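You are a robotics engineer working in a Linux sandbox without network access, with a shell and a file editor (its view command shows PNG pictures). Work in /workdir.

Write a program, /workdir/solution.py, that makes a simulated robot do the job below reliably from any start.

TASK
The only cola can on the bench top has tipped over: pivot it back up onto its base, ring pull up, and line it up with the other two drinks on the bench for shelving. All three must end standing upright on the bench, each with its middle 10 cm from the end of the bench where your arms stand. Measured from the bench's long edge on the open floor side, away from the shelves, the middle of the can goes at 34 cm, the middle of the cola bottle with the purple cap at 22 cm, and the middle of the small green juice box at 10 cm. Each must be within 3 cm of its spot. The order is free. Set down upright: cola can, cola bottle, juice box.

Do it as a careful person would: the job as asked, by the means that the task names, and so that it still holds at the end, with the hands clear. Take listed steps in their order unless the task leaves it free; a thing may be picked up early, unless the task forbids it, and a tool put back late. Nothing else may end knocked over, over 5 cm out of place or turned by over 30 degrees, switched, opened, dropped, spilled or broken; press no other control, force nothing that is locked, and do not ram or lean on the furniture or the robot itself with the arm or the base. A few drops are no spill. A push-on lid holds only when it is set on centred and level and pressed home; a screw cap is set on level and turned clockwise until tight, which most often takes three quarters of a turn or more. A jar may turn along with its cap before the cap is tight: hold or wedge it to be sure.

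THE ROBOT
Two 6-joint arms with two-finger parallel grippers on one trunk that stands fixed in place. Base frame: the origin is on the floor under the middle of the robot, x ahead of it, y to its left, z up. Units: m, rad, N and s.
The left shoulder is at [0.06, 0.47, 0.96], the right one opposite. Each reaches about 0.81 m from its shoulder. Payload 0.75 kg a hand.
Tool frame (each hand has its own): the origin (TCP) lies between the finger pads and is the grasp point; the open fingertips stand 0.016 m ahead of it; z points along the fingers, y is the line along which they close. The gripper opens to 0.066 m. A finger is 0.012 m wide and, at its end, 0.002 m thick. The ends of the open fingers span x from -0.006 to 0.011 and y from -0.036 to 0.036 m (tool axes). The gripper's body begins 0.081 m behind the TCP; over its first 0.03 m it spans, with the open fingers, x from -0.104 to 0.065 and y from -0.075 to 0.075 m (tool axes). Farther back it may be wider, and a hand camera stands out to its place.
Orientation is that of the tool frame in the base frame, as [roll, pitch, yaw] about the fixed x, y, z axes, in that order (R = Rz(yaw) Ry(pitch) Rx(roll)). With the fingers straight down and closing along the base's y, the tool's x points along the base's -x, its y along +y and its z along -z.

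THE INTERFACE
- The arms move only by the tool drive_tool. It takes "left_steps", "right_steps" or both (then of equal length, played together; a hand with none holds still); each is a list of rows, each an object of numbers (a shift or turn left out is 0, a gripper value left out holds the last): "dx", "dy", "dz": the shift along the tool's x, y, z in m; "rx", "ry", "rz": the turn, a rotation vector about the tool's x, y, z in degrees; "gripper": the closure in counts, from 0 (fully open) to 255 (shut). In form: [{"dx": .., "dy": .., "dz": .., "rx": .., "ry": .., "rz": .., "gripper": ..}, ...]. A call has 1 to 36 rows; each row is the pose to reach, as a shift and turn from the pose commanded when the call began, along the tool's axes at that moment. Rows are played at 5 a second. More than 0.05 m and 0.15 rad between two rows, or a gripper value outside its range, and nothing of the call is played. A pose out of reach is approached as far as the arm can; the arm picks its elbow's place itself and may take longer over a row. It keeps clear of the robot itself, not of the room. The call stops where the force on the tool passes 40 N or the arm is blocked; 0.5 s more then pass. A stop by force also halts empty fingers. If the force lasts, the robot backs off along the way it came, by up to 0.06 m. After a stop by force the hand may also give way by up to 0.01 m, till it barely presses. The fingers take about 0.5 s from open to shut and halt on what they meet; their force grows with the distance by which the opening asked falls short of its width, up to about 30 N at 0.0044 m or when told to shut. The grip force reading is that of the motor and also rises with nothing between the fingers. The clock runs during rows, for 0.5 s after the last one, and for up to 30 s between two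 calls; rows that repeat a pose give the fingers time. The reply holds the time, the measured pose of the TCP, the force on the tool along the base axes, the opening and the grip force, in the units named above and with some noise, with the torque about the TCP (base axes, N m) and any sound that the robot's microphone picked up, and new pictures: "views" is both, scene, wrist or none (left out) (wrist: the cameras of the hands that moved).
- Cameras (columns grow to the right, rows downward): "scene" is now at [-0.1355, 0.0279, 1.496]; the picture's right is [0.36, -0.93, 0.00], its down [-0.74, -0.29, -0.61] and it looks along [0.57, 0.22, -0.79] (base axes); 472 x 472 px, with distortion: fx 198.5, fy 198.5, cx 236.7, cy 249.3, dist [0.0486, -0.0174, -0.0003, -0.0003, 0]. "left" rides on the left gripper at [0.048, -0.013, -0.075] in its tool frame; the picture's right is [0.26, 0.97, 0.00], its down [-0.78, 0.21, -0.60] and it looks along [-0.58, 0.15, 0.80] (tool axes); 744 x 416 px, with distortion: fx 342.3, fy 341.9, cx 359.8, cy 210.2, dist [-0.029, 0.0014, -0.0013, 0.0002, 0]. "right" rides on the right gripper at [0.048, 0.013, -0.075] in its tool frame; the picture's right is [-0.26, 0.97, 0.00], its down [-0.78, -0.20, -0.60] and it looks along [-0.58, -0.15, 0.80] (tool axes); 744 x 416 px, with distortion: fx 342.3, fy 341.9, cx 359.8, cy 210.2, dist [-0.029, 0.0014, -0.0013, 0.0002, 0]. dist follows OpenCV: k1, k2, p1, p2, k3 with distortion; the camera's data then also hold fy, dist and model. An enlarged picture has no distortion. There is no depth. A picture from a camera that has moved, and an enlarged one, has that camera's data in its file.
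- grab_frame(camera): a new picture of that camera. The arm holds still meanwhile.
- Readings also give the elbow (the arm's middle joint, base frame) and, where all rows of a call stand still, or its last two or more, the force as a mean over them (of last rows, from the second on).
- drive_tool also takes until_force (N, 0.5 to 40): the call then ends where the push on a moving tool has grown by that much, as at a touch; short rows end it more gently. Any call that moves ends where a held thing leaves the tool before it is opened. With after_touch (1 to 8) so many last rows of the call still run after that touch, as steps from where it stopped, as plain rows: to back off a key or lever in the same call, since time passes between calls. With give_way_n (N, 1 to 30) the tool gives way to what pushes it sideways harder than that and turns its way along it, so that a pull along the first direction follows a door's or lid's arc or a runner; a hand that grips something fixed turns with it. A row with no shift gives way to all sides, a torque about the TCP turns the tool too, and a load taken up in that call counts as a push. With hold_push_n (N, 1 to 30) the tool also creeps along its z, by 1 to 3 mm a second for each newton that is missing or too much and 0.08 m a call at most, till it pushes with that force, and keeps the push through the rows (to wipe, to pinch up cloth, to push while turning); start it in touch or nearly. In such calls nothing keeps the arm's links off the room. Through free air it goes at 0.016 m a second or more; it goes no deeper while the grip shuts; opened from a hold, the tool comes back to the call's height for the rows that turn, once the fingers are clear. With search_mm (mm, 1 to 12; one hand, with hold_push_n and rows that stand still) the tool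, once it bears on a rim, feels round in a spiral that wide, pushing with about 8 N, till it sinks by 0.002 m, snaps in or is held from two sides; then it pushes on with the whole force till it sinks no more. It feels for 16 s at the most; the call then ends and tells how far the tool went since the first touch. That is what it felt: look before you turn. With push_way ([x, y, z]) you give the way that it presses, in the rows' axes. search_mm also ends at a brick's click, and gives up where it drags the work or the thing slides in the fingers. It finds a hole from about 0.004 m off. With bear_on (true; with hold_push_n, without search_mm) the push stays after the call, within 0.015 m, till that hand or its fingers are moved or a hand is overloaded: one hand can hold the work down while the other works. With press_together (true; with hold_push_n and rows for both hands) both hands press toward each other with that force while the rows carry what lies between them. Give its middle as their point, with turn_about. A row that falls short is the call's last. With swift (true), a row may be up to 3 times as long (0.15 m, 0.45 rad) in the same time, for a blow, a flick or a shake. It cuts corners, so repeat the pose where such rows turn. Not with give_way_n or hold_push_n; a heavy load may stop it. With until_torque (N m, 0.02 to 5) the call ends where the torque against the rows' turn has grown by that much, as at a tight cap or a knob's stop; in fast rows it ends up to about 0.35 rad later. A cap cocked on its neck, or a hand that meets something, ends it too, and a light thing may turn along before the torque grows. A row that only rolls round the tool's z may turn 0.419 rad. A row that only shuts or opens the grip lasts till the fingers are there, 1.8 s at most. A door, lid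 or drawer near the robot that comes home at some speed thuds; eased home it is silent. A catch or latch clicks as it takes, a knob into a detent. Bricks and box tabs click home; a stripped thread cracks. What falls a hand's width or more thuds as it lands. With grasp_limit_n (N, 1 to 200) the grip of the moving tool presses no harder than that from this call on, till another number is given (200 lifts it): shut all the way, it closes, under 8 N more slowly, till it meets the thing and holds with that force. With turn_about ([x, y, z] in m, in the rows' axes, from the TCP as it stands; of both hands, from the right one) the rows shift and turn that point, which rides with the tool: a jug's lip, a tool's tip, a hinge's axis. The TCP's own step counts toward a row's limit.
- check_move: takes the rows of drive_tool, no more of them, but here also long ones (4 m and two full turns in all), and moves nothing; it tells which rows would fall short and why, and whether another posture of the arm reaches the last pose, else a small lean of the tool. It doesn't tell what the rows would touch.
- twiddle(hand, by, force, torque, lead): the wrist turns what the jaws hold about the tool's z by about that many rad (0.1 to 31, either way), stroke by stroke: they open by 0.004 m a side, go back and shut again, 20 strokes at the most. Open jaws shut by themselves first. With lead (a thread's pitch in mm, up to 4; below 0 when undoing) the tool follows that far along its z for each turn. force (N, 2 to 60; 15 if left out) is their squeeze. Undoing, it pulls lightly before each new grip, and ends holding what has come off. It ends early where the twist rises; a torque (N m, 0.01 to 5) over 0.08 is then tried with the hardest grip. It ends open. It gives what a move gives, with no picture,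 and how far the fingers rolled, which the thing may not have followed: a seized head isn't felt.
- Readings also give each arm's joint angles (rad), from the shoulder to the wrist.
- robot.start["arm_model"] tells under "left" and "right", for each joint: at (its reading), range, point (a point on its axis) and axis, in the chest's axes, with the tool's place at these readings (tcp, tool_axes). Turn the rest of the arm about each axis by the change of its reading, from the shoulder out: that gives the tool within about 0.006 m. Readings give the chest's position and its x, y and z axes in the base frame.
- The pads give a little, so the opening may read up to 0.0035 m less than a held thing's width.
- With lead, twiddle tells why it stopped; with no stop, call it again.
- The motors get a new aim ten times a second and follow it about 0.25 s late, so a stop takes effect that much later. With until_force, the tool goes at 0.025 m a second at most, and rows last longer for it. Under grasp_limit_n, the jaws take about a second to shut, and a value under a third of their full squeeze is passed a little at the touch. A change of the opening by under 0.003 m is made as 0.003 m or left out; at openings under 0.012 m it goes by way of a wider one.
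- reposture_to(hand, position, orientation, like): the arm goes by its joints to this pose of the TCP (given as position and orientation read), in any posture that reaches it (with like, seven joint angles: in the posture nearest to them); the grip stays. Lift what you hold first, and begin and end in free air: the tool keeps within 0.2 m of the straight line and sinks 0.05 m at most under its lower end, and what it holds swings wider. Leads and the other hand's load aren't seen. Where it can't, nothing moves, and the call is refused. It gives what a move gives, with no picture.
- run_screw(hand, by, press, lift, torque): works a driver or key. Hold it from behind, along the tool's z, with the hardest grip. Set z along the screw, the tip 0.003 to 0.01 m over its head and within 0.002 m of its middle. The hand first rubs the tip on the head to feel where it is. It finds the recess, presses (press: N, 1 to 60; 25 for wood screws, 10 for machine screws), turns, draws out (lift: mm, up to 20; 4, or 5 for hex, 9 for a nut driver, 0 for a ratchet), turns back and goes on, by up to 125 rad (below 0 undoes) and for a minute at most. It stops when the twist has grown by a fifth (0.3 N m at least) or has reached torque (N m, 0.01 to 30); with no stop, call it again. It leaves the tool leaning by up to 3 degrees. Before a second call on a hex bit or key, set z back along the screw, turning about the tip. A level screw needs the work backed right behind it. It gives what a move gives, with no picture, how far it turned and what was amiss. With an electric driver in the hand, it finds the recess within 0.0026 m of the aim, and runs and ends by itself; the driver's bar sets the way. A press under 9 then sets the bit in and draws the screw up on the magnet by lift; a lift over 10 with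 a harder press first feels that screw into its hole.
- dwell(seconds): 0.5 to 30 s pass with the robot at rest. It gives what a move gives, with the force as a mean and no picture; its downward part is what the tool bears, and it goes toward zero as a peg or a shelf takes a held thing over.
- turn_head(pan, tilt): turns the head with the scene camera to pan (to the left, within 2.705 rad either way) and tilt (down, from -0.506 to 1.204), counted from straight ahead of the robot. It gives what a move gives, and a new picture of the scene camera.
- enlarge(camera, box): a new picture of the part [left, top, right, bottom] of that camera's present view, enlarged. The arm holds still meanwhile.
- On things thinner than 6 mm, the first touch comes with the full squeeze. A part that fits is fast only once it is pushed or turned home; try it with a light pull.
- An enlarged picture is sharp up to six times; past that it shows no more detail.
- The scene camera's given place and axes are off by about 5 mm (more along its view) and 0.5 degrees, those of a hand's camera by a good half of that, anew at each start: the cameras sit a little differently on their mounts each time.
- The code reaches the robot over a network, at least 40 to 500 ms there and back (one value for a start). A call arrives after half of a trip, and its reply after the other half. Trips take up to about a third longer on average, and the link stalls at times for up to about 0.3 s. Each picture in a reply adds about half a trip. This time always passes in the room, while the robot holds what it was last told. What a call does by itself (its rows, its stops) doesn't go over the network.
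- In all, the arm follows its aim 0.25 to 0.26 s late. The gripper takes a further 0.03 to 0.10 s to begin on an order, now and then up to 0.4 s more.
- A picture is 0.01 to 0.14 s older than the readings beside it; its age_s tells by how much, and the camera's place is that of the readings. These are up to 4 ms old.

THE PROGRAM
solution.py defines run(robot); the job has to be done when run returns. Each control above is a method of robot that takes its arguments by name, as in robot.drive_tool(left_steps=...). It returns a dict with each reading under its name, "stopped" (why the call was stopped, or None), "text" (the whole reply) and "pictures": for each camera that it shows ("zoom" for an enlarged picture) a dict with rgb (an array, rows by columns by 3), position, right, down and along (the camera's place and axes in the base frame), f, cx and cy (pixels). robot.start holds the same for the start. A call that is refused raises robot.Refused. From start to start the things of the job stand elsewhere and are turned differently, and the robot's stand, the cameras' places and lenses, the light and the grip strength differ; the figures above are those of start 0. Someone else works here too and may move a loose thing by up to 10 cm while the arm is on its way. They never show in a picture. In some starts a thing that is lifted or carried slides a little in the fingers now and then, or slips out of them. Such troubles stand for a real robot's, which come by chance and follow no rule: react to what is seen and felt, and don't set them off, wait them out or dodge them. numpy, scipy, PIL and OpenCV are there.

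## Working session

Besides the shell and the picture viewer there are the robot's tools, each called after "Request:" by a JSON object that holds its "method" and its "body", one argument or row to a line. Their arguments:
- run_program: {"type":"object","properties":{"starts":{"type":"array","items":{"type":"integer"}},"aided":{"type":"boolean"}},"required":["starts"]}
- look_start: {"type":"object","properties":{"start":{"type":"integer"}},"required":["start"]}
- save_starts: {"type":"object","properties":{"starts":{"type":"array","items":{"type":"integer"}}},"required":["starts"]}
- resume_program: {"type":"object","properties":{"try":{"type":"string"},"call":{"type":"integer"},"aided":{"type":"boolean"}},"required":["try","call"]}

Start 0 reads:
time_s: 0.0
left_position: [0.3423, 0.2418, 1.0899]
left_orientation: [3.131, -0.009, 3.141]
left_contact_force: [0.9, 0.9, -0.3]
left_ft_torque: [0.01, 0.05, 0.0]
left_opening: 0.0659
left_finger_force: 0.0
left_joint angles: [0.681, 0.026, 0.0, 1.44, -0.002, 1.689, 0.679]
left_elbow: [0.1119, 0.428, 1.258]
right_position: [0.347, -0.0681, 1.0172]
right_orientation: [-3.129, -0.009, -3.14]
right_contact_force: [0.5, 1.2, 0.5]
right_ft_torque: [-0.03, -0.04, 0.0]
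right_opening: 0.0659
right_finger_force: 0.1
right_joint angles: [0.951, 0.506, 0.0, 0.984, 0.0, 1.665, 0.948]
right_elbow: [0.1751, -0.3089, 1.1931]
chest position: [0.0001, 0.0001, 0.9601]
chest axes: [[1.0, 0.0004, 0.0], [-0.0004, 1.0, 0.0], [0.0, 0.0, 1.0]]
head pan, tilt: [0.374, 0.916]
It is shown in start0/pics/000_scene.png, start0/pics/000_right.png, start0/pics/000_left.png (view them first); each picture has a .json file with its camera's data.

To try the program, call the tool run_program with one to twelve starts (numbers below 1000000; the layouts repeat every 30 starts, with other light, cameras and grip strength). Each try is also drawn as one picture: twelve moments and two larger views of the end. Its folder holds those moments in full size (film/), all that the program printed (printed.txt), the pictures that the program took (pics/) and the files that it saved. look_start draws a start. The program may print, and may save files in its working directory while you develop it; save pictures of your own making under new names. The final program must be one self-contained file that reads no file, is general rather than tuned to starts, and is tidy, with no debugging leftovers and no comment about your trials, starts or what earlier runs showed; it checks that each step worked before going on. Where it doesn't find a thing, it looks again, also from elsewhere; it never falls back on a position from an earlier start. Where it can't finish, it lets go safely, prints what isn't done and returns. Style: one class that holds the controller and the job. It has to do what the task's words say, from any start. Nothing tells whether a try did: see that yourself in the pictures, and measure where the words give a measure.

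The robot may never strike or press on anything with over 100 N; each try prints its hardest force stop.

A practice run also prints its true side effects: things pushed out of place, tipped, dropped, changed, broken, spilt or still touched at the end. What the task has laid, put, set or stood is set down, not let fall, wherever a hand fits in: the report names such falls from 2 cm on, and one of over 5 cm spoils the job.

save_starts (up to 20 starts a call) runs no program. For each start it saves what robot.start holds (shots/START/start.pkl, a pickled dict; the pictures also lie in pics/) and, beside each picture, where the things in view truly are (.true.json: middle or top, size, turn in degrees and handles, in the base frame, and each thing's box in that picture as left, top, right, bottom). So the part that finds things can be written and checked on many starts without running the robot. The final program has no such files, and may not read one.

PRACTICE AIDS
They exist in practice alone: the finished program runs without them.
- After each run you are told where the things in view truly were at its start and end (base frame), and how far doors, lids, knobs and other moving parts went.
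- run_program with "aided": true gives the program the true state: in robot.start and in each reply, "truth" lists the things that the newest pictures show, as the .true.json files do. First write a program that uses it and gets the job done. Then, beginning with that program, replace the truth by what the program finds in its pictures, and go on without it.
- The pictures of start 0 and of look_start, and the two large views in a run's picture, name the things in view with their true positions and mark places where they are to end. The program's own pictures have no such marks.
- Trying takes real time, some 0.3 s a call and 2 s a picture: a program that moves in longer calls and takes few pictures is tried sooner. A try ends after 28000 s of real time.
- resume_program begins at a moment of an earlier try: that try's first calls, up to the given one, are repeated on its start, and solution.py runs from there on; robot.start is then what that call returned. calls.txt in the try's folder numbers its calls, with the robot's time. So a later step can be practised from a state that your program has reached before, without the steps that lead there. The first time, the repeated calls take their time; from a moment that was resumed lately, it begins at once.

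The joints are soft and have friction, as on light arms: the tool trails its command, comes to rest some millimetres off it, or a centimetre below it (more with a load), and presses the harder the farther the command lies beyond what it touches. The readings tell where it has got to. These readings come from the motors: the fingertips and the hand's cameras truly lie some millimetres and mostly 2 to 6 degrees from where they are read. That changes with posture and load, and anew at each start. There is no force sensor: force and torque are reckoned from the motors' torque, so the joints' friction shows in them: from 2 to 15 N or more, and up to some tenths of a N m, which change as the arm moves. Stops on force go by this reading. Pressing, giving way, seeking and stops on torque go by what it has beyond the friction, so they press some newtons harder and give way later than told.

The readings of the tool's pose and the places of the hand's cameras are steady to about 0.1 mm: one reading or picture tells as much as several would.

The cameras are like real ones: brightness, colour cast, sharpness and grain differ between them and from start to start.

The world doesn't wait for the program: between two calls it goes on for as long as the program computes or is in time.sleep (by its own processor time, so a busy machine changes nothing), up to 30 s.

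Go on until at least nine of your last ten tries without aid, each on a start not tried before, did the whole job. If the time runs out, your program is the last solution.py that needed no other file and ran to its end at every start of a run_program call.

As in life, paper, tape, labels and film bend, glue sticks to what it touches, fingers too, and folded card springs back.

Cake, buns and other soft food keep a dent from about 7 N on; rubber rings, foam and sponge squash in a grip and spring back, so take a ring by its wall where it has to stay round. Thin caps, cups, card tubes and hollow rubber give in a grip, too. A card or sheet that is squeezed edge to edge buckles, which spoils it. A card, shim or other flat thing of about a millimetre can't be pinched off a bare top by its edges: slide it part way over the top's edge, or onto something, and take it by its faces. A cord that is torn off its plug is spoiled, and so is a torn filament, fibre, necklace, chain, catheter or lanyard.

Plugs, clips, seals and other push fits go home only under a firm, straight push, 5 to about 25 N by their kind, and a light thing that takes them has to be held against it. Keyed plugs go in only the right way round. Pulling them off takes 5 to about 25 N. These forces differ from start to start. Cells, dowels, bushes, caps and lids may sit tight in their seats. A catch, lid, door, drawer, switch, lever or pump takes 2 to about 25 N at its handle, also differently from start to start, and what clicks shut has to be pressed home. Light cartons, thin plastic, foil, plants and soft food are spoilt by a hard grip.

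```bash
cd /workdir; ls -laR . | head -50; cat start0/pics/*.json; nproc; python3 -c "import cv2, scipy, numpy; print(cv2.__version__, scipy.__version__, numpy.__version__)"
```

```text
.:
total 16
drwxr-xr-x  4 agent agent 4096 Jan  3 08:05 .
drwxr-xr-x 22 root  root  4096 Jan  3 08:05 ..
drwxr-xr-x  2 agent agent 4096 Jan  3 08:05 pics
drwxr-xr-x  3 agent agent 4096 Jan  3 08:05 start0

./pics:
total 8
drwxr-xr-x 2 agent agent 4096 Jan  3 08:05 .
drwxr-xr-x 4 agent agent 4096 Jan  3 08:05 ..

./start0:
total 12
drwxr-xr-x 3 agent agent 4096 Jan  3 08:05 .
drwxr-xr-x 4 agent agent 4096 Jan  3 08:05 ..
drwxr-xr-x 2 agent agent 4096 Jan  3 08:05 pics

./start0/pics:
total 1116
drwxr-xr-x 2 agent agent   4096 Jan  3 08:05 .
drwxr-xr-x 3 agent agent   4096 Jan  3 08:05 ..
-rw-r--r-- 1 agent agent    274 Jan  1  1970 000_left.json
-rw-r--r-- 1 agent agent 318507 Jan  1  1970 000_left.png
-rw-r--r-- 1 agent agent    278 Jan  1  1970 000_right.json
-rw-r--r-- 1 agent agent 437060 Jan  1  1970 000_right.png
-rw-r--r-- 1 agent agent    278 Jan  1  1970 000_scene.json
-rw-r--r-- 1 agent agent 362731 Jan  1  1970 000_scene.png
{"position": [0.2956, 0.2274, 1.1637], "right": [-0.2556, 0.9667, 0.0119], "down": [0.781, 0.1992, 0.592], "along": [0.5699, 0.1606, -0.8059], "f": 342.3, "cx": 359.8, "cy": 210.2, "fy": 341.9, "dist": [-0.029, 0.0014, -0.0013, 0.0002, 0], "model": "radial", "age_s": 0.023}{"position": [0.2986, -0.0553, 1.0927], "right": [0.2538, 0.9671, -0.0143], "down": [0.7813, -0.1962, 0.5925], "along": [0.5702, -0.1616, -0.8055], "f": 342.3, "cx": 359.8, "cy": 210.2, "fy": 341.9, "dist": [-0.029, 0.0014, -0.0013, 0.0002, 0], "model": "radial", "age_s": 0.04}{"position": [-0.1355, 0.0279, 1.496], "right": [0.3648, -0.9311, 0.0], "down": [-0.7385, -0.2893, -0.6091], "along":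 [0.5671, 0.2222, -0.7931], "f": 198.5, "cx": 236.7, "cy": 249.3, "fy": 198.5, "dist": [0.0486, -0.0174, -0.0003, -0.0003, 0], "model": "radial", "age_s": 0.037}2
4.12.0 1.16.1 2.3.5
```

View /workdir/start0/pics/000_scene.png

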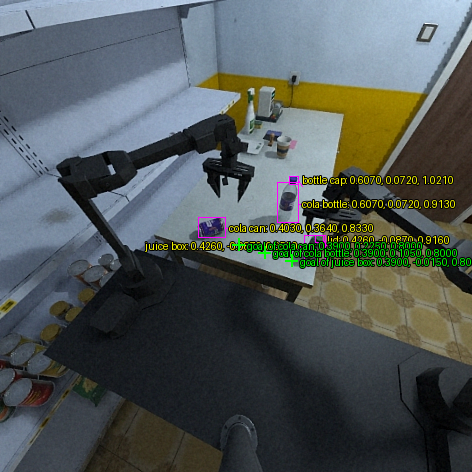

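View /workdir/start0/pics/000_right.png

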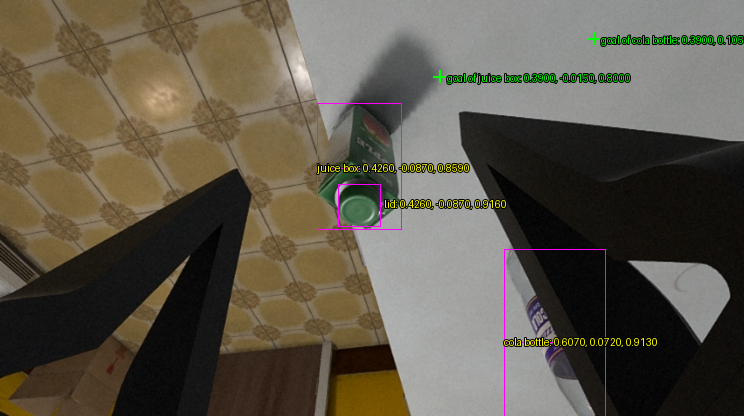

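View /workdir/start0/pics/000_left.png

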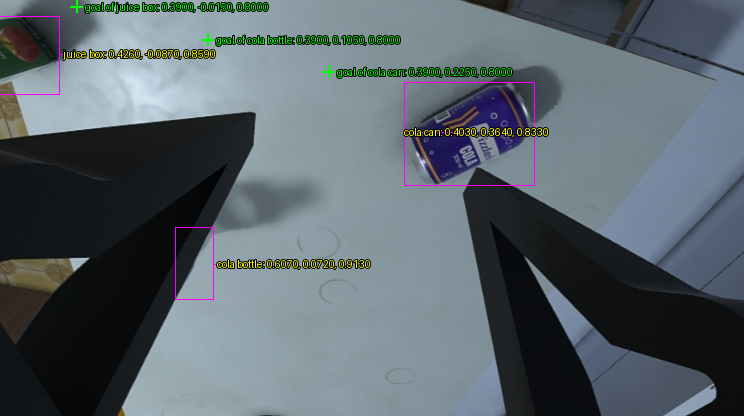

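Request:
{"method": "save_starts", "body": {
  "starts": [0,1,2,3,4,5,6,7,8,9,10,11,12,13,14,15,16,17,18,19]
}}

```text
shots/0: start.pkl, pics/000_scene.true.json, pics/000_right.true.json, pics/000_left.true.json
shots/1: start.pkl, pics/000_scene.true.json, pics/000_right.true.json, pics/000_left.true.json
shots/2: start.pkl, pics/000_scene.true.json, pics/000_right.true.json, pics/000_left.true.json
shots/3: start.pkl, pics/000_scene.true.json, pics/000_right.true.json, pics/000_left.true.json
shots/4: start.pkl, pics/000_scene.true.json, pics/000_right.true.json, pics/000_left.true.json
shots/5: start.pkl, pics/000_scene.true.json, pics/000_right.true.json, pics/000_left.true.json
shots/6: start.pkl, pics/000_scene.true.json, pics/000_right.true.json, pics/000_left.true.json
shots/7: start.pkl, pics/000_scene.true.json, pics/000_right.true.json, pics/000_left.true.json
shots/8: start.pkl, pics/000_scene.true.json, pics/000_right.true.json, pics/000_left.true.json
shots/9: start.pkl, pics/000_scene.true.json, pics/000_right.true.json, pics/000_left.true.json
shots/10: start.pkl, pics/000_scene.true.json, pics/000_right.true.json, pics/000_left.true.json
shots/11: start.pkl, pics/000_scene.true.json, pics/000_right.true.json, pics/000_left.true.json
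shots/12: start.pkl, pics/000_scene.true.json, pics/000_right.true.json, pics/000_left.true.json
shots/13: start.pkl, pics/000_scene.true.json, pics/000_right.true.json, pics/000_left.true.json
shots/14: start.pkl, pics/000_scene.true.json, pics/000_right.true.json, pics/000_left.true.json
shots/15: start.pkl, pics/000_scene.true.json, pics/000_right.true.json, pics/000_left.true.json
shots/16: start.pkl, pics/000_scene.true.json, pics/000_right.true.json, pics/000_left.true.json
shots/17: start.pkl, pics/000_scene.true.json, pics/000_right.true.json, pics/000_left.true.json
shots/18: start.pkl, pics/000_scene.true.json, pics/000_right.true.json, pics/000_left.true.json
shots/19: start.pkl, pics/000_scene.true.json, pics/000_right.true.json, pics/000_left.true.json
```

```bash
cd /workdir; ls shots/0 shots/0/pics; cat shots/0/pics/000_scene.true.json; echo; python3 -c "
import pickle
d=pickle.load(open('shots/0/start.pkl','rb'))
for k,v in d.items():
    if k=='pictures':
        for c,p in v.items():
            print(c,{a:(b if a!='rgb' else b.shape) for a,b in p.items()})
    else: print(repr(k),v)
"
```

```text
shots/0:
pics
start.pkl

shots/0/pics:
000_left.json
000_left.png
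000_left.true.json
000_right.json
000_right.png
000_right.true.json
000_scene.json
000_scene.png
000_scene.true.json
{"time_s": 0.0, "things": [{"name": "cola can", "centre": [0.403, 0.364, 0.833], "size": [0.066, 0.066, 0.115], "yaw": 45.0, "tilt": 90, "foot_top_z": [0.795, 0.871], "box": [198, 217, 225, 237]}, {"name": "restocking bench", "top": [1.17, 0.245, 0.8], "size": [0.7, 1.72], "yaw": 90.0}, {"name": "cola bottle", "centre": [0.607, 0.072, 0.913], "size": [0.065, 0.065, 0.226], "yaw": -23.0, "tilt": 0, "foot_top_z": [0.8, 1.026], "box": [277, 182, 298, 222]}, {"name": "juice box", "centre": [0.426, -0.087, 0.859], "size": [0.048, 0.038, 0.118], "yaw": 35.0, "tilt": 0, "foot_top_z": [0.8, 0.918], "box": [304, 235, 325, 261]}, {"name": "lid", "centre": [0.426, -0.087, 0.916], "size": [0.027, 0.027, 0.011], "yaw": 35.0, "tilt": 0, "foot_top_z": [0.91, 0.921], "box": [315, 235, 323, 242]}, {"name": "bottle cap", "centre": [0.607, 0.072, 1.021], "size": [0.031, 0.031, 0.016], "yaw": -23.0, "tilt": 0, "foot_top_z": [1.014, 1.029], "box": [289, 176, 298, 184]}]}
'stopped' None
'text' time_s: 0.0
left_position: [0.3423, 0.2418, 1.0899]
left_orientation: [3.131, -0.009, 3.141]
left_contact_force: [0.9, 0.9, -0.3]
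left_ft_torque: [0.01, 0.05, 0.0]
left_opening: 0.0659
left_finger_force: 0.0
left_joint angles: [0.681, 0.026, 0.0, 1.44, -0.002, 1.689, 0.679]
left_elbow: [0.1119, 0.428, 1.258]
right_position: [0.347, -0.0681, 1.0172]
right_orientation: [-3.129, -0.009, -3.14]
right_contact_force: [0.5, 1.2, 0.5]
right_ft_torque: [-0.03, -0.04, 0.0]
right_opening: 0.0659
right_finger_force: 0.1
right_joint angles: [0.951, 0.506, 0.0, 0.984, 0.0, 1.665, 0.948]
right_elbow: [0.1751, -0.3089, 1.1931]
chest position: [0.0001, 0.0001, 0.9601]
chest axes: [[1.0, 0.0004, 0.0], [-0.0004, 1.0, 0.0], [0.0, 0.0, 1.0]]
head pan, tilt: [0.374, 0.916]
'time_s' 0.0
'left_position' [0.3423, 0.2418, 1.0899]
'left_orientation' [3.131, -0.009, 3.141]
'left_contact_force' [0.9, 0.9, -0.3]
'left_ft_torque' [0.01, 0.05, 0.0]
'left_opening' 0.0659
'left_finger_force' 0.0
'left_joint angles' [0.681, 0.026, 0.0, 1.44, -0.002, 1.689, 0.679]
'left_elbow' [0.1119, 0.428, 1.258]
'right_position' [0.347, -0.0681, 1.0172]
'right_orientation' [-3.129, -0.009, -3.14]
'right_contact_force' [0.5, 1.2, 0.5]
'right_ft_torque' [-0.03, -0.04, 0.0]
'right_opening' 0.0659
'right_finger_force' 0.1
'right_joint angles' [0.951, 0.506, 0.0, 0.984, 0.0, 1.665, 0.948]
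'right_elbow' [0.1751, -0.3089, 1.1931]
'chest position' [0.0001, 0.0001, 0.9601]
'chest axes' [[1.0, 0.0004, 0.0], [-0.0004, 1.0, 0.0], [0.0, 0.0, 1.0]]
'head pan, tilt' [0.374, 0.916]
scene {'position': array([-0.1355,  0.0279,  1.496 ]), 'right': array([ 0.3648, -0.9311,  0.    ]), 'down': array([-0.7385, -0.2893, -0.6091]), 'along': array([ 0.5671,  0.2222, -0.7931]), 'f': 198.5, 'cx': 236.7, 'cy': 249.3, 'fy': 198.5, 'dist': array([ 0.0486, -0.0174, -0.0003, -0.0003,  0.    ]), 'model': 'radial', 'age_s': 0.037, 'rgb': (472, 472, 3)}
right {'position': array([ 0.2986, -0.0553,  1.0927]), 'right': array([ 0.2538,  0.9671, -0.0143]), 'down': array([ 0.7813, -0.1962,  0.5925]), 'along': array([ 0.5702, -0.1616, -0.8055]), 'f': 342.3, 'cx': 359.8, 'cy': 210.2, 'fy': 341.9, 'dist': array([-0.029 ,  0.0014, -0.0013,  0.0002,  0.    ]), 'model': 'radial', 'age_s': 0.04, 'rgb': (416, 744, 3)}
left {'position': array([0.2956, 0.2274, 1.1637]), 'right': array([-0.2556,  0.9667,  0.0119]), 'down': array([0.781 , 0.1992, 0.592 ]), 'along': array([ 0.5699,  0.1606, -0.8059]), 'f': 342.3, 'cx': 359.8, 'cy': 210.2, 'fy': 341.9, 'dist': array([-0.029 ,  0.0014, -0.0013,  0.0002,  0.    ]), 'model': 'radial', 'age_s': 0.023, 'rgb': (416, 744, 3)}
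'arm_model' {'left': {'at': [0.6812, 0.02635, 0.0, 1.43955, -0.0014, 1.68965, 0.67963], 'range': [[-3.05433, 3.05433], [-1.81514, 1.22173], [0.0, 0.0], [0.03491, 3.10669], [-3.05433, 3.05433], [-1.8326, 2.19911], [-3.05433, 3.05433]], 'point': [[0.06, 0.47, -0.0481], [0.06, 0.47, 0.0], [0.06, 0.47, 0.0], [0.1124, 0.4275, 0.2983], [0.2669, 0.3023, 0.3193], [0.3442, 0.2397, 0.3298], [0.3431, 0.2407, 0.225]], 'axis': [[0.0, 0.0, -1.0], [0.6297, 0.7769, 0.0], [0.0, 0.0, 0.0], [0.6297, 0.7769, 0.0], [-0.7726, 0.6262, -0.1047], [0.6296, 0.777, 0.0014], [0.0099, -0.0098, 0.9999]], 'slides': [False, False, False, False, False, False, False], 'tcp': [0.3423, 0.2416, 0.13], 'tool_axes': [[-1.0, 0.0005, 0.0091], [0.0006, 1.0, 0.0098], [-0.0091, 0.0098, -0.9999]]}, 'right': {'at': [0.95068, 0.50702, 0.0, 0.98506, 0.00035, 1.66557, 0.94789], 'range': [[-3.05433, 3.05433], [-1.81514, 1.22173], [0.0, 0.0], [0.03491, 3.10669], [-3.05433, 3.05433], [-1.8326, 2.19911], [-3.05433, 3.05433]], 'point': [[0.06, -0.47, -0.048], [0.06, -0.47, 0.0], [0.06, -0.47, 0.0], [0.1749, -0.3091, 0.2333], [0.2908, -0.1468, 0.2491], [0.3487, -0.0657, 0.257], [0.3477, -0.0671, 0.1522]], 'axis': [[0.0, 0.0, 1.0], [-0.8138, 0.5812, 0.0], [0.0, 0.0, 0.0], [-0.8138, 0.5812, 0.0], [0.5794, 0.8113, 0.0787], [-0.8138, 0.5811, 0.0003], [-0.0095, -0.0128, -0.9999]], 'slides': [False, False, False, False, False, False, False], 'tcp': [0.3469, -0.0683, 0.0572], 'tool_axes': [[-1.0, -0.002, 0.0088], [-0.0021, 0.9999, -0.0128], [-0.0087, -0.0128, -0.9999]]}}
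```

Request:
{"method": "look_start", "body": {
  "start": 1
}}

```text
time_s: 0.0
left_position: [0.3074, 0.2836, 1.1146]
left_orientation: [3.137, -0.009, -3.142]
left_contact_force: [0.3, -0.2, -1.4]
left_ft_torque: [0.0, -0.02, 0.0]
left_opening: 0.0659
left_finger_force: 0.1
left_joint angles: [0.646, -0.145, 0.0, 1.552, 0.002, 1.745, 0.644]
left_elbow: [0.0729, 0.4608, 1.265]
right_position: [0.3518, -0.0405, 1.0168]
right_orientation: [-3.129, -0.009, -3.14]
right_contact_force: [-0.8, 0.1, 0.3]
right_ft_torque: [0.02, -0.04, 0.02]
right_opening: 0.0659
right_finger_force: 0.1
right_joint angles: [0.974, 0.639, 0.0, 0.761, 0.002, 1.758, 0.972]
right_elbow: [0.187, -0.283, 1.1659]
chest position: [-0.0002, 0.0001, 0.96]
chest axes: [[1.0, 0.0, 0.0], [0.0, 1.0, 0.0], [0.0, 0.0, 1.0]]
head pan, tilt: [0.424, 0.867]
pictures: runs/002_start1/pics/000_scene.png, runs/002_start1/pics/000_right.png, runs/002_start1/pics/000_left.png
```

Request:
{"method": "save_starts", "body": {
  "starts": [20,21,22,23,24,25,26,27,28,29,30,31,32,33,34,35,36,37,38,39]
}}

```text
shots/20: start.pkl, pics/000_scene.true.json, pics/000_right.true.json, pics/000_left.true.json
shots/21: start.pkl, pics/000_scene.true.json, pics/000_right.true.json, pics/000_left.true.json
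shots/22: start.pkl, pics/000_scene.true.json, pics/000_right.true.json, pics/000_left.true.json
shots/23: start.pkl, pics/000_scene.true.json, pics/000_right.true.json, pics/000_left.true.json
shots/24: start.pkl, pics/000_scene.true.json, pics/000_right.true.json, pics/000_left.true.json
shots/25: start.pkl, pics/000_scene.true.json, pics/000_right.true.json, pics/000_left.true.json
shots/26: start.pkl, pics/000_scene.true.json, pics/000_right.true.json, pics/000_left.true.json
shots/27: start.pkl, pics/000_scene.true.json, pics/000_right.true.json, pics/000_left.true.json
shots/28: start.pkl, pics/000_scene.true.json, pics/000_right.true.json, pics/000_left.true.json
shots/29: start.pkl, pics/000_scene.true.json, pics/000_right.true.json, pics/000_left.true.json
shots/30: start.pkl, pics/000_scene.true.json, pics/000_right.true.json, pics/000_left.true.json
shots/31: start.pkl, pics/000_scene.true.json, pics/000_right.true.json, pics/000_left.true.json
shots/32: start.pkl, pics/000_scene.true.json, pics/000_right.true.json, pics/000_left.true.json
shots/33: start.pkl, pics/000_scene.true.json, pics/000_right.true.json, pics/000_left.true.json
shots/34: start.pkl, pics/000_scene.true.json, pics/000_right.true.json, pics/000_left.true.json
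shots/35: start.pkl, pics/000_scene.true.json, pics/000_right.true.json, pics/000_left.true.json
shots/36: start.pkl, pics/000_scene.true.json, pics/000_right.true.json, pics/000_left.true.json
shots/37: start.pkl, pics/000_scene.true.json, pics/000_right.true.json, pics/000_left.true.json
shots/38: start.pkl, pics/000_scene.true.json, pics/000_right.true.json, pics/000_left.true.json
shots/39: start.pkl, pics/000_scene.true.json, pics/000_right.true.json, pics/000_left.true.json
```

```bash
cd /workdir; cat > tab.py <<'E'
import json,pickle,numpy as np,glob
for s in range(40):
    d=pickle.load(open(f'shots/{s}/start.pkl','rb'))
    T={}
    for c in ['left','right','scene']:
        for t in json.load(open(f'shots/{s}/pics/000_{c}.true.json'))['things']: T[t['name']]=t
    b=T.get('restocking bench')
    print(s,'bench',b['top'],b['size'],b['yaw'],'head',d['head pan, tilt'],'L',d['left_position'],'R',d['right_position'],'cam',d['pictures']['scene']['position'],d['pictures']['scene']['f'],d['pictures']['scene']['rgb'].shape,d['pictures']['left']['f'],d['pictures']['left']['rgb'].shape)
    for n,t in T.items():
        if n not in('restocking bench','lid','bottle cap'): print('     ',n,t.get('centre'),t['size'],t['yaw'],t.get('tilt'))
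E
python3 tab.py
```

```text
0 bench [1.17, 0.245, 0.8] [0.7, 1.72] 90.0 head [0.374, 0.916] L [0.3423, 0.2418, 1.0899] R [0.347, -0.0681, 1.0172] cam [-0.1355  0.0279  1.496 ] 198.5 (472, 472, 3) 342.3 (416, 744, 3)
      cola can [0.403, 0.364, 0.833] [0.066, 0.066, 0.115] 45.0 90
      cola bottle [0.607, 0.072, 0.913] [0.065, 0.065, 0.226] -23.0 0
      juice box [0.426, -0.087, 0.859] [0.048, 0.038, 0.118] 35.0 0
1 bench [1.22, 0.245, 0.8] [0.7, 1.72] 90.0 head [0.424, 0.867] L [0.3074, 0.2836, 1.1146] R [0.3518, -0.0405, 1.0168] cam [-0.1344  0.0328  1.4998] 204.7 (472, 472, 3) 342.3 (416, 744, 3)
      cola can [0.453, 0.364, 0.833] [0.066, 0.066, 0.115] 45.0 90
      cola bottle [0.652, 0.137, 0.913] [0.065, 0.065, 0.226] 96.0 0
      juice box [0.539, -0.07, 0.859] [0.048, 0.038, 0.118] -123.0 0
2 bench [1.22, 0.245, 0.8] [0.7, 1.72] 90.0 head [0.262, 0.817] L [0.3826, 0.2958, 1.0719] R [0.2856, -0.0533, 1.0763] cam [-0.1275  0.0213  1.504 ] 193.0 (472, 472, 3) 342.3 (416, 744, 3)
      cola can [0.453, 0.365, 0.833] [0.066, 0.066, 0.115] 45.0 90
      cola bottle [0.678, 0.092, 0.913] [0.065, 0.065, 0.226] -14.0 0
      juice box [0.524, -0.081, 0.859] [0.048, 0.038, 0.118] -30.0 0
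3 bench [1.17, 0.245, 0.8] [0.7, 1.72] 90.0 head [0.407, 0.902] L [0.3285, 0.2597, 1.0939] R [0.3488, -0.0586, 1.0176] cam [-0.1357  0.0307  1.4971] 208.5 (472, 472, 3) 342.3 (416, 744, 3)
      cola can [0.403, 0.364, 0.833] [0.066, 0.066, 0.115] 45.0 90
      cola bottle [0.564, 0.162, 0.913] [0.065, 0.065, 0.226] -24.0 0
      juice box [0.51, -0.034, 0.859] [0.048, 0.038, 0.118] 131.0 0
4 bench [1.17, 0.295, 0.8] [0.7, 1.72] 90.0 head [0.456, 0.77] L [0.393, 0.3514, 1.1075] R [0.3544, -0.0128, 1.017] cam [-0.131   0.0373  1.5079] 248.2 (472, 472, 3) 342.3 (416, 744, 3)
      cola can [0.403, 0.414, 0.833] [0.066, 0.066, 0.115] 45.0 90
      cola bottle [0.562, 0.21, 0.913] [0.065, 0.065, 0.226] -1.0 0
      juice box [0.527, -0.018, 0.859] [0.048, 0.038, 0.118] -137.0 0Traceback (most recent call last):
  File "/workdir/tab.py", line 10, in <module>
    if n not in('restocking bench','lid','bottle cap'): print('     ',n,t.get('centre'),t['size'],t['yaw'],t.get('tilt'))
                                                                                        ~^^^^^^^^
KeyError: 'size'
```

```bash
cd /workdir; sed -i "s/t.get('centre'),t\['size'\],t\['yaw'\],t.get('tilt'))/t.get('centre'),t.get('size'),t.get('yaw'),t.get('tilt'), '' if 'size' in t else t)/" tab.py; python3 tab.py
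```

```text
0 bench [1.17, 0.245, 0.8] [0.7, 1.72] 90.0 head [0.374, 0.916] L [0.3423, 0.2418, 1.0899] R [0.347, -0.0681, 1.0172] cam [-0.1355  0.0279  1.496 ] 198.5 (472, 472, 3) 342.3 (416, 744, 3)
      cola can [0.403, 0.364, 0.833] [0.066, 0.066, 0.115] 45.0 90 
      cola bottle [0.607, 0.072, 0.913] [0.065, 0.065, 0.226] -23.0 0 
      juice box [0.426, -0.087, 0.859] [0.048, 0.038, 0.118] 35.0 0 
1 bench [1.22, 0.245, 0.8] [0.7, 1.72] 90.0 head [0.424, 0.867] L [0.3074, 0.2836, 1.1146] R [0.3518, -0.0405, 1.0168] cam [-0.1344  0.0328  1.4998] 204.7 (472, 472, 3) 342.3 (416, 744, 3)
      cola can [0.453, 0.364, 0.833] [0.066, 0.066, 0.115] 45.0 90 
      cola bottle [0.652, 0.137, 0.913] [0.065, 0.065, 0.226] 96.0 0 
      juice box [0.539, -0.07, 0.859] [0.048, 0.038, 0.118] -123.0 0 
2 bench [1.22, 0.245, 0.8] [0.7, 1.72] 90.0 head [0.262, 0.817] L [0.3826, 0.2958, 1.0719] R [0.2856, -0.0533, 1.0763] cam [-0.1275  0.0213  1.504 ] 193.0 (472, 472, 3) 342.3 (416, 744, 3)
      cola can [0.453, 0.365, 0.833] [0.066, 0.066, 0.115] 45.0 90 
      cola bottle [0.678, 0.092, 0.913] [0.065, 0.065, 0.226] -14.0 0 
      juice box [0.524, -0.081, 0.859] [0.048, 0.038, 0.118] -30.0 0 
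3 bench [1.17, 0.245, 0.8] [0.7, 1.72] 90.0 head [0.407, 0.902] L [0.3285, 0.2597, 1.0939] R [0.3488, -0.0586, 1.0176] cam [-0.1357  0.0307  1.4971] 208.5 (472, 472, 3) 342.3 (416, 744, 3)
      cola can [0.403, 0.364, 0.833] [0.066, 0.066, 0.115] 45.0 90 
      cola bottle [0.564, 0.162, 0.913] [0.065, 0.065, 0.226] -24.0 0 
      juice box [0.51, -0.034, 0.859] [0.048, 0.038, 0.118] 131.0 0 
4 bench [1.17, 0.295, 0.8] [0.7, 1.72] 90.0 head [0.456, 0.77] L [0.393, 0.3514, 1.1075] R [0.3544, -0.0128, 1.017] cam [-0.131   0.0373  1.5079] 248.2 (472, 472, 3) 342.3 (416, 744, 3)
      cola can [0.403, 0.414, 0.833] [0.066, 0.066, 0.115] 45.0 90 
      cola bottle [0.562, 0.21, 0.913] [0.065, 0.065, 0.226] -1.0 0 
      juice box [0.527, -0.018, 0.859] [0.048, 0.038, 0.118] -137.0 0 
      left bench drawer [0.632, 0.091, 0.681] None None None {'name': 'left bench drawer', 'centre': [0.632, 0.091, 0.681], 'handles': [[0.632, -0.091, 0.7]], 'moves': 'slides', 'axis': [0.0, -1.0, 0.0], 'now': 0.0, 'shut_open': [0.0, 0.38], 'box': [321, 272, 355, 350]}
5 bench [1.17, 0.245, 0.8] [0.7, 1.72] 90.0 head [0.271, 0.93] L [0.4027, 0.31, 1.0667] R [0.3536, -0.0131, 1.0164] cam [-0.1339  0.0204  1.4949] 210.1 (472, 472, 3) 342.3 (416, 744, 3)
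      cola can [0.403, 0.364, 0.833] [0.066, 0.066, 0.115] 45.0 90 
      cola bottle [0.594, 0.168, 0.913] [0.065, 0.065, 0.226] -16.0 0 
      juice box [0.512, -0.038, 0.859] [0.048, 0.038, 0.118] -170.0 0 
      left bench drawer [0.632, 0.041, 0.681] None None None {'name': 'left bench drawer', 'centre': [0.632, 0.041, 0.681], 'handles': [[0.632, -0.141, 0.7]], 'moves': 'slides', 'axis': [0.0, -1.0, 0.0], 'now': 0.0, 'shut_open': [0.0, 0.38], 'box': [308, 223, 311, 244]}
6 bench [1.17, 0.245, 0.8] [0.7, 1.72] 90.0 head [0.405, 0.714] L [0.3167, 0.3117, 1.0794] R [0.289, -0.0263, 1.0716] cam [-0.1269  0.0343  1.5127] 222.9 (472, 472, 3) 342.3 (416, 744, 3)
      cola can [0.403, 0.364, 0.833] [0.066, 0.066, 0.115] 45.0 90 
      cola bottle [0.626, 0.099, 0.913] [0.065, 0.065, 0.226] -88.0 0 
      juice box [0.464, -0.042, 0.859] [0.048, 0.038, 0.118] 73.0 0 
7 bench [1.22, 0.245, 0.8] [0.7, 1.72] 90.0 head [0.281, 0.742] L [0.3482, 0.3045, 1.1213] R [0.2876, -0.0365, 1.0501] cam [-0.1246  0.0239  1.5102] 237.4 (472, 472, 3) 342.3 (416, 744, 3)
      cola can [0.453, 0.364, 0.833] [0.066, 0.066, 0.115] 45.0 90 
      cola bottle [0.671, 0.068, 0.913] [0.065, 0.065, 0.226] -68.0 0 
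      juice box [0.605, -0.046, 0.859] [0.048, 0.038, 0.118] -53.0 0 
8 bench [1.17, 0.195, 0.8] [0.7, 1.72] 90.0 head [0.316, 0.855] L [0.3454, 0.2367, 1.0943] R [0.2843, -0.0582, 1.0481] cam [-0.1307  0.0249  1.5008] 195.0 (472, 472, 3) 342.3 (416, 744, 3)
      cola can [0.403, 0.314, 0.833] [0.066, 0.066, 0.115] 45.0 90 
      cola bottle [0.581, 0.028, 0.913] [0.065, 0.065, 0.226] -15.0 0 
      juice box [0.532, -0.102, 0.859] [0.048, 0.038, 0.118] 133.0 0 
9 bench [1.17, 0.245, 0.8] [0.7, 1.72] 90.0 head [0.464, 0.853] L [0.3222, 0.2667, 1.0949] R [0.3538, -0.0151, 1.0161] cam [-0.1351  0.036   1.501 ] 231.5 (472, 472, 3) 342.3 (416, 744, 3)
      cola can [0.403, 0.364, 0.833] [0.066, 0.066, 0.115] 45.0 90 
      cola bottle [0.527, 0.188, 0.913] [0.065, 0.065, 0.226] -32.0 0 
      juice box [0.474, -0.026, 0.859] [0.048, 0.038, 0.118] 91.0 0 
      left bench drawer [0.632, 0.041, 0.681] None None None {'name': 'left bench drawer', 'centre': [0.632, 0.041, 0.681], 'handles': [[0.632, -0.141, 0.7]], 'moves': 'slides', 'axis': [0.0, -1.0, 0.0], 'now': 0.0, 'shut_open': [0.0, 0.38], 'box': [350, 255, 357, 278]}
10 bench [1.22, 0.295, 0.8] [0.7, 1.72] 90.0 head [0.339, 0.829] L [0.3821, 0.412, 1.0555] R [0.3512, -0.0444, 1.0165] cam [-0.13    0.0271  1.5029] 245.0 (472, 472, 3) 342.3 (416, 744, 3)
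      cola can [0.453, 0.414, 0.833] [0.066, 0.066, 0.115] 45.0 90 
      cola bottle [0.585, 0.153, 0.913] [0.065, 0.065, 0.226] -101.0 0 
      juice box [0.517, -0.03, 0.859] [0.048, 0.038, 0.118] -138.0 0 
      ring pull [0.413, 0.455, 0.834] None None None {'name': 'ring pull', 'centre': [0.413, 0.455, 0.834], 'handles': [[0.412, 0.452, 0.816]], 'moves': 'turns', 'axis': [0.7, 0.7, -0.15], 'pivot': [0.414, 0.454, 0.833], 'now': -0.0, 'shut_open': [0.0, 100.0]}
11 bench [1.17, 0.245, 0.8] [0.7, 1.72] 90.0 head [0.45, 0.846] L [0.3831, 0.2941, 1.0753] R [0.2897, -0.0039, 1.0175] cam [-0.1343  0.0352  1.5016] 248.9 (472, 472, 3) 342.3 (416, 744, 3)
      cola can [0.403, 0.364, 0.833] [0.066, 0.066, 0.115] 45.0 90 
      cola bottle [0.576, 0.13, 0.913] [0.065, 0.065, 0.226] -130.0 0 
      juice box [0.477, 0.033, 0.859] [0.048, 0.038, 0.118] 113.0 0 
12 bench [1.17, 0.195, 0.8] [0.7, 1.72] 90.0 head [0.246, 0.667] L [0.3108, 0.1706, 1.0764] R [0.3342, -0.1158, 1.0179] cam [-0.1207  0.0218  1.5168] 204.7 (472, 472, 3) 342.3 (416, 744, 3)
      cola can [0.403, 0.314, 0.833] [0.066, 0.066, 0.115] 45.0 90 
      cola bottle [0.602, 0.062, 0.913] [0.065, 0.065, 0.226] -60.0 0 
      juice box [0.552, -0.144, 0.859] [0.048, 0.038, 0.118] 86.0 0 
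13 bench [1.17, 0.245, 0.8] [0.7, 1.72] 90.0 head [0.304, 0.805] L [0.3291, 0.2588, 1.0569] R [0.3442, -0.083, 1.0182] cam [-0.1279  0.0247  1.5049] 213.0 (472, 472, 3) 342.3 (416, 744, 3)
      cola can [0.403, 0.364, 0.833] [0.066, 0.066, 0.115] 45.0 90 
      cola bottle [0.549, 0.121, 0.913] [0.065, 0.065, 0.226] 60.0 0 
      juice box [0.498, -0.095, 0.859] [0.048, 0.038, 0.118] 104.0 0 
14 bench [1.17, 0.245, 0.8] [0.7, 1.72] 90.0 head [0.351, 0.778] L [0.2892, 0.2052, 1.1443] R [0.2827, -0.0652, 1.0749] cam [-0.128   0.0289  1.5071] 246.3 (472, 472, 3) 342.3 (416, 744, 3)
      cola can [0.403, 0.364, 0.833] [0.066, 0.066, 0.115] 45.0 90 
      cola bottle [0.638, 0.1, 0.913] [0.065, 0.065, 0.226] -161.0 0 
      juice box [0.562, -0.064, 0.859] [0.048, 0.038, 0.118] -77.0 0 
15 bench [1.17, 0.195, 0.8] [0.7, 1.72] 90.0 head [0.286, 0.923] L [0.3184, 0.155, 1.0187] R [0.2725, -0.1001, 1.0927] cam [-0.1338  0.0215  1.4954] 241.5 (472, 472, 3) 342.3 (416, 744, 3)
      cola can [0.403, 0.314, 0.833] [0.066, 0.066, 0.115] 45.0 90 
      cola bottle [0.596, 0.015, 0.913] [0.065, 0.065, 0.226] -139.0 0 
      juice box [0.51, -0.139, 0.859] [0.048, 0.038, 0.118] -177.0 0 
16 bench [1.17, 0.295, 0.8] [0.7, 1.72] 90.0 head [0.442, 0.805] L [0.3314, 0.2562, 1.0609] R [0.3521, -0.0347, 1.0166] cam [-0.1321  0.0354  1.5048] 205.6 (472, 472, 3) 342.3 (416, 744, 3)
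      cola can [0.403, 0.414, 0.833] [0.066, 0.066, 0.115] 45.0 90 
      cola bottle [0.585, 0.152, 0.913] [0.065, 0.065, 0.226] 75.0 0 
      juice box [0.548, -0.044, 0.859] [0.048, 0.038, 0.118] -90.0 0 
17 bench [1.17, 0.245, 0.8] [0.7, 1.72] 90.0 head [0.361, 0.752] L [0.331, 0.2567, 1.0992] R [0.2851, -0.0542, 1.0759] cam [-0.1272  0.0301  1.5093] 210.2 (472, 472, 3) 342.3 (416, 744, 3)
      cola can [0.403, 0.364, 0.833] [0.066, 0.066, 0.115] 45.0 90 
      cola bottle [0.63, 0.179, 0.913] [0.065, 0.065, 0.226] -126.0 0 
      juice box [0.468, 0.015, 0.859] [0.048, 0.038, 0.118] -36.0 0 
18 bench [1.17, 0.245, 0.8] [0.7, 1.72] 90.0 head [0.326, 0.757] L [0.4296, 0.4045, 1.0431] R [0.3479, -0.0657, 1.017] cam [-0.1235  0.0283  1.506 ] 237.6 (472, 472, 3) 342.3 (416, 744, 3)
      cola can [0.403, 0.364, 0.833] [0.066, 0.066, 0.115] 45.0 90 
      cola bottle [0.563, 0.147, 0.913] [0.065, 0.065, 0.226] -54.0 0 
      juice box [0.495, -0.067, 0.859] [0.048, 0.038, 0.118] 80.0 0 
19 bench [1.17, 0.195, 0.8] [0.7, 1.72] 90.0 head [0.173, 0.724] L [0.3471, 0.2324, 1.0426] R [0.3377, -0.1058, 1.0412] cam [-0.1217  0.015   1.5117] 199.1 (472, 472, 3) 342.3 (416, 744, 3)
      cola can [0.403, 0.314, 0.833] [0.066, 0.066, 0.115] 45.0 90 
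      cola bottle [0.636, 0.039, 0.913] [0.065, 0.065, 0.226] -66.0 0 
      juice box [0.544, -0.097, 0.859] [0.048, 0.038, 0.118] -33.0 0 
20 bench [1.17, 0.245, 0.8] [0.7, 1.72] 90.0 head [0.398, 0.705] L [0.3062, 0.286, 1.1415] R [0.3468, -0.0711, 1.0171] cam [-0.1264  0.0338  1.5134] 199.0 (472, 472, 3) 342.3 (416, 744, 3)
      cola can [0.403, 0.364, 0.833] [0.066, 0.066, 0.115] 45.0 90 
      cola bottle [0.583, 0.083, 0.913] [0.065, 0.065, 0.226] -59.0 0 
      juice box [0.505, -0.059, 0.859] [0.048, 0.038, 0.118] 53.0 0 
21 bench [1.17, 0.245, 0.8] [0.7, 1.72] 90.0 head [0.485, 0.763] L [0.3523, 0.2938, 1.0419] R [0.2897, -0.0183, 1.0535] cam [-0.1319  0.0396  1.5085] 213.9 (472, 472, 3) 342.3 (416, 744, 3)
      cola can [0.403, 0.364, 0.833] [0.066, 0.066, 0.115] 45.0 90 
      cola bottle [0.596, 0.171, 0.913] [0.065, 0.065, 0.226] 124.0 0 
      juice box [0.504, -0.028, 0.859] [0.048, 0.038, 0.118] 171.0 0 
22 bench [1.22, 0.195, 0.8] [0.7, 1.72] 90.0 head [0.229, 0.7] L [0.3836, 0.3314, 1.1147] R [0.346, -0.0774, 1.0168] cam [-0.1216  0.0197  1.5139] 217.3 (472, 472, 3) 342.3 (416, 744, 3)
      cola can [0.453, 0.315, 0.833] [0.066, 0.066, 0.115] 45.0 90 
      cola bottle [0.663, 0.094, 0.913] [0.065, 0.065, 0.226] 179.0 0 
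      juice box [0.517, -0.081, 0.859] [0.048, 0.038, 0.118] 89.0 0 
      ring pull [0.413, 0.355, 0.834] None None None {'name': 'ring pull', 'centre': [0.413, 0.355, 0.834], 'handles': [[0.411, 0.352, 0.816]], 'moves': 'turns', 'axis': [0.7, 0.7, -0.15], 'pivot': [0.414, 0.354, 0.833], 'now': -0.0, 'shut_open': [0.0, 100.0]}
23 bench [1.17, 0.245, 0.8] [0.7, 1.72] 90.0 head [0.363, 0.73] L [0.3355, 0.333, 1.1274] R [0.3481, -0.0652, 1.0172] cam [-0.1262  0.0308  1.5113] 227.6 (472, 472, 3) 342.3 (416, 744, 3)
      cola can [0.403, 0.364, 0.833] [0.066, 0.066, 0.115] 45.0 90 
      cola bottle [0.528, 0.163, 0.913] [0.065, 0.065, 0.226] -172.0 0 
      juice box [0.486, -0.066, 0.859] [0.048, 0.038, 0.118] 164.0 0 
24 bench [1.17, 0.295, 0.8] [0.7, 1.72] 90.0 head [0.428, 0.731] L [0.3863, 0.2993, 1.0977] R [0.2901, -0.0019, 1.0166] cam [-0.1284  0.0359  1.5112] 228.2 (472, 472, 3) 342.3 (416, 744, 3)
      cola can [0.403, 0.414, 0.833] [0.066, 0.066, 0.115] 45.0 90 
      cola bottle [0.616, 0.186, 0.913] [0.065, 0.065, 0.226] 23.0 0 
      juice box [0.55, -0.046, 0.859] [0.048, 0.038, 0.118] -129.0 0 
25 bench [1.17, 0.245, 0.8] [0.7, 1.72] 90.0 head [0.267, 0.85] L [0.3377, 0.2475, 1.0439] R [0.3477, -0.0682, 1.0172] cam [-0.1293  0.0213  1.5012] 221.3 (472, 472, 3) 342.3 (416, 744, 3)
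      cola can [0.403, 0.364, 0.833] [0.066, 0.066, 0.115] 45.0 90 
      cola bottle [0.589, 0.102, 0.913] [0.065, 0.065, 0.226] 11.0 0 
      juice box [0.482, -0.032, 0.859] [0.048, 0.038, 0.118] -43.0 0 
26 bench [1.17, 0.245, 0.8] [0.7, 1.72] 90.0 head [0.262, 0.675] L [0.3502, 0.2704, 1.0506] R [0.2885, -0.0326, 1.0776] cam [-0.1214  0.0229  1.516 ] 197.9 (472, 472, 3) 342.3 (416, 744, 3)
      cola can [0.403, 0.364, 0.833] [0.066, 0.066, 0.115] 45.0 90 
      cola bottle [0.605, 0.067, 0.913] [0.065, 0.065, 0.226] 91.0 0 
      juice box [0.439, -0.08, 0.859] [0.048, 0.038, 0.118] 93.0 0 
27 bench [1.17, 0.245, 0.8] [0.7, 1.72] 90.0 head [0.298, 0.667] L [0.2958, 0.1953, 1.1365] R [0.353, -0.0293, 1.017] cam [-0.122   0.0262  1.5168] 200.8 (472, 472, 3) 342.3 (416, 744, 3)
      cola can [0.403, 0.364, 0.833] [0.066, 0.066, 0.115] 45.0 90 
      cola bottle [0.546, 0.084, 0.913] [0.065, 0.065, 0.226] -23.0 0 
      juice box [0.45, -0.097, 0.859] [0.048, 0.038, 0.118] 68.0 0 
28 bench [1.17, 0.195, 0.8] [0.7, 1.72] 90.0 head [0.239, 0.752] L [0.3195, 0.1533, 1.0181] R [0.3485, -0.06, 1.0173] cam [-0.124   0.0203  1.5094] 250.6 (472, 472, 3) 342.3 (416, 744, 3)
      cola can [0.403, 0.314, 0.833] [0.066, 0.066, 0.115] 45.0 90 
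      cola bottle [0.56, 0.026, 0.913] [0.065, 0.065, 0.226] 22.0 0 
      juice box [0.53, -0.129, 0.859] [0.048, 0.038, 0.118] 31.0 0 
29 bench [1.17, 0.245, 0.8] [0.7, 1.72] 90.0 head [0.417, 0.735] L [0.4071, 0.3807, 1.0717] R [0.3461, -0.0739, 1.0171] cam [-0.1282  0.0349  1.5107] 225.4 (472, 472, 3) 342.3 (416, 744, 3)
      cola can [0.403, 0.364, 0.833] [0.066, 0.066, 0.115] 45.0 90 
      cola bottle [0.593, 0.106, 0.913] [0.065, 0.065, 0.226] -92.0 0 
      juice box [0.472, -0.025, 0.859] [0.048, 0.038, 0.118] -114.0 0 
30 bench [1.17, 0.245, 0.8] [0.7, 1.72] 90.0 head [0.372, 0.742] L [0.3734, 0.3325, 1.0971] R [0.3478, -0.0648, 1.017] cam [-0.127   0.0313  1.5103] 202.3 (472, 472, 3) 342.3 (416, 744, 3)
      cola can [0.403, 0.364, 0.833] [0.066, 0.066, 0.115] 45.0 90 
      cola bottle [0.607, 0.072, 0.913] [0.065, 0.065, 0.226] -24.0 0 
      juice box [0.426, -0.087, 0.859] [0.048, 0.038, 0.118] 35.0 0 
31 bench [1.22, 0.245, 0.8] [0.7, 1.72] 90.0 head [0.255, 0.649] L [0.2992, 0.1894, 1.1142] R [0.3523, -0.0313, 1.0165] cam [-0.1202  0.0226  1.5184] 206.2 (472, 472, 3) 342.3 (416, 744, 3)
      cola can [0.453, 0.364, 0.833] [0.066, 0.066, 0.115] 45.0 90 
      cola bottle [0.652, 0.137, 0.913] [0.065, 0.065, 0.226] 96.0 0 
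      juice box [0.539, -0.07, 0.859] [0.048, 0.038, 0.118] -123.0 0 
32 bench [1.22, 0.245, 0.8] [0.7, 1.72] 90.0 head [0.297, 0.634] L [0.3379, 0.247, 1.0643] R [0.2862, -0.0472, 1.0436] cam [-0.1208  0.0263  1.5197] 197.8 (472, 472, 3) 342.3 (416, 744, 3)
      cola can [0.453, 0.364, 0.833] [0.066, 0.066, 0.115] 45.0 90 
      cola bottle [0.678, 0.092, 0.913] [0.065, 0.065, 0.226] -14.0 0 
      juice box [0.524, -0.081, 0.859] [0.048, 0.038, 0.118] -30.0 0 
33 bench [1.17, 0.245, 0.8] [0.7, 1.72] 90.0 head [0.353, 0.785] L [0.3404, 0.3155, 1.115] R [0.3513, -0.0436, 1.0175] cam [-0.1283  0.0289  1.5065] 249.0 (472, 472, 3) 342.3 (416, 744, 3)
      cola can [0.403, 0.364, 0.833] [0.066, 0.066, 0.115] 45.0 90 
      cola bottle [0.564, 0.162, 0.913] [0.065, 0.065, 0.226] -24.0 0 
      juice box [0.51, -0.034, 0.859] [0.048, 0.038, 0.118] 131.0 0 
      left bench drawer [0.632, 0.041, 0.681] None None None {'name': 'left bench drawer', 'centre': [0.632, 0.041, 0.681], 'handles': [[0.632, -0.141, 0.7]], 'moves': 'slides', 'axis': [0.0, -1.0, 0.0], 'now': 0.0, 'shut_open': [0.0, 0.38], 'box': [340, 262, 345, 287]}
34 bench [1.17, 0.295, 0.8] [0.7, 1.72] 90.0 head [0.356, 0.813] L [0.3379, 0.3586, 1.0879] R [0.2902, -0.0121, 1.0575] cam [-0.1297  0.0288  1.5043] 230.2 (472, 472, 3) 342.3 (416, 744, 3)
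      cola can [0.403, 0.414, 0.833] [0.066, 0.066, 0.115] 45.0 90 
      cola bottle [0.562, 0.21, 0.913] [0.065, 0.065, 0.226] -1.0 0 
      juice box [0.527, -0.018, 0.859] [0.048, 0.038, 0.118] -137.0 0 
35 bench [1.17, 0.245, 0.8] [0.7, 1.72] 90.0 head [0.332, 0.717] L [0.3073, 0.2842, 1.1053] R [0.3529, -0.0249, 1.0163] cam [-0.1248  0.0283  1.5122] 246.3 (472, 472, 3) 342.3 (416, 744, 3)
      cola can [0.403, 0.364, 0.833] [0.066, 0.066, 0.115] 45.0 90 
      cola bottle [0.594, 0.168, 0.913] [0.065, 0.065, 0.226] -16.0 0 
      juice box [0.512, -0.038, 0.859] [0.048, 0.038, 0.118] -170.0 0 
      left bench drawer [0.632, 0.041, 0.681] None None None {'name': 'left bench drawer', 'centre': [0.632, 0.041, 0.681], 'handles': [[0.632, -0.141, 0.7]], 'moves': 'slides', 'axis': [0.0, -1.0, 0.0], 'now': 0.0, 'shut_open': [0.0, 0.38], 'box': [329, 285, 332, 305]}
36 bench [1.17, 0.245, 0.8] [0.7, 1.72] 90.0 head [0.312, 0.972] L [0.3085, 0.3435, 1.1433] R [0.352, -0.0378, 1.0166] cam [-0.1372  0.0226  1.4918] 196.2 (472, 472, 3) 342.3 (416, 744, 3)
      cola can [0.403, 0.364, 0.833] [0.066, 0.066, 0.115] 45.0 90 
      cola bottle [0.626, 0.099, 0.913] [0.065, 0.065, 0.226] -88.0 0 
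      juice box [0.464, -0.042, 0.859] [0.048, 0.038, 0.118] 73.0 0 
      ring pull [0.363, 0.405, 0.834] None None None {'name': 'ring pull', 'centre': [0.363, 0.405, 0.834], 'handles': [[0.361, 0.402, 0.816]], 'moves': 'turns', 'axis': [0.7, 0.7, -0.15], 'pivot': [0.364, 0.404, 0.833], 'now': -0.0, 'shut_open': [0.0, 100.0]}
37 bench [1.22, 0.245, 0.8] [0.7, 1.72] 90.0 head [0.272, 0.796] L [0.3816, 0.2972, 1.0644] R [0.2887, -0.0297, 1.0748] cam [-0.1267  0.0224  1.5057] 203.8 (472, 472, 3) 342.3 (416, 744, 3)
      cola can [0.453, 0.364, 0.833] [0.066, 0.066, 0.115] 45.0 90 
      cola bottle [0.671, 0.068, 0.913] [0.065, 0.065, 0.226] -68.0 0 
      juice box [0.605, -0.046, 0.859] [0.048, 0.038, 0.118] -53.0 0 
38 bench [1.17, 0.195, 0.8] [0.7, 1.72] 90.0 head [0.223, 0.66] L [0.3751, 0.2459, 1.0607] R [0.3436, -0.087, 1.0445] cam [-0.1195  0.0198  1.5171] 206.8 (472, 472, 3) 342.3 (416, 744, 3)
      cola can [0.403, 0.314, 0.833] [0.066, 0.066, 0.115] 45.0 90 
      cola bottle [0.581, 0.028, 0.913] [0.065, 0.065, 0.226] -15.0 0 
      juice box [0.532, -0.102, 0.859] [0.048, 0.038, 0.118] 133.0 0 
39 bench [1.17, 0.245, 0.8] [0.7, 1.72] 90.0 head [0.272, 0.867] L [0.3048, 0.3253, 1.05] R [0.2897, 0.0015, 1.0163] cam [-0.1304  0.0214  1.4998] 207.1 (472, 472, 3) 342.3 (416, 744, 3)
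      cola can [0.403, 0.364, 0.833] [0.066, 0.066, 0.115] 45.0 90 
      cola bottle [0.527, 0.188, 0.913] [0.065, 0.065, 0.226] -32.0 0 
      juice box [0.474, -0.026, 0.859] [0.048, 0.038, 0.118] 91.0 0 
      ring pull [0.363, 0.405, 0.834] None None None {'name': 'ring pull', 'centre': [0.363, 0.405, 0.834], 'handles': [[0.362, 0.402, 0.816]], 'moves': 'turns', 'axis': [0.7, 0.7, -0.15], 'pivot': [0.364, 0.404, 0.833], 'now': -0.0, 'shut_open': [0.0, 100.0]}
```

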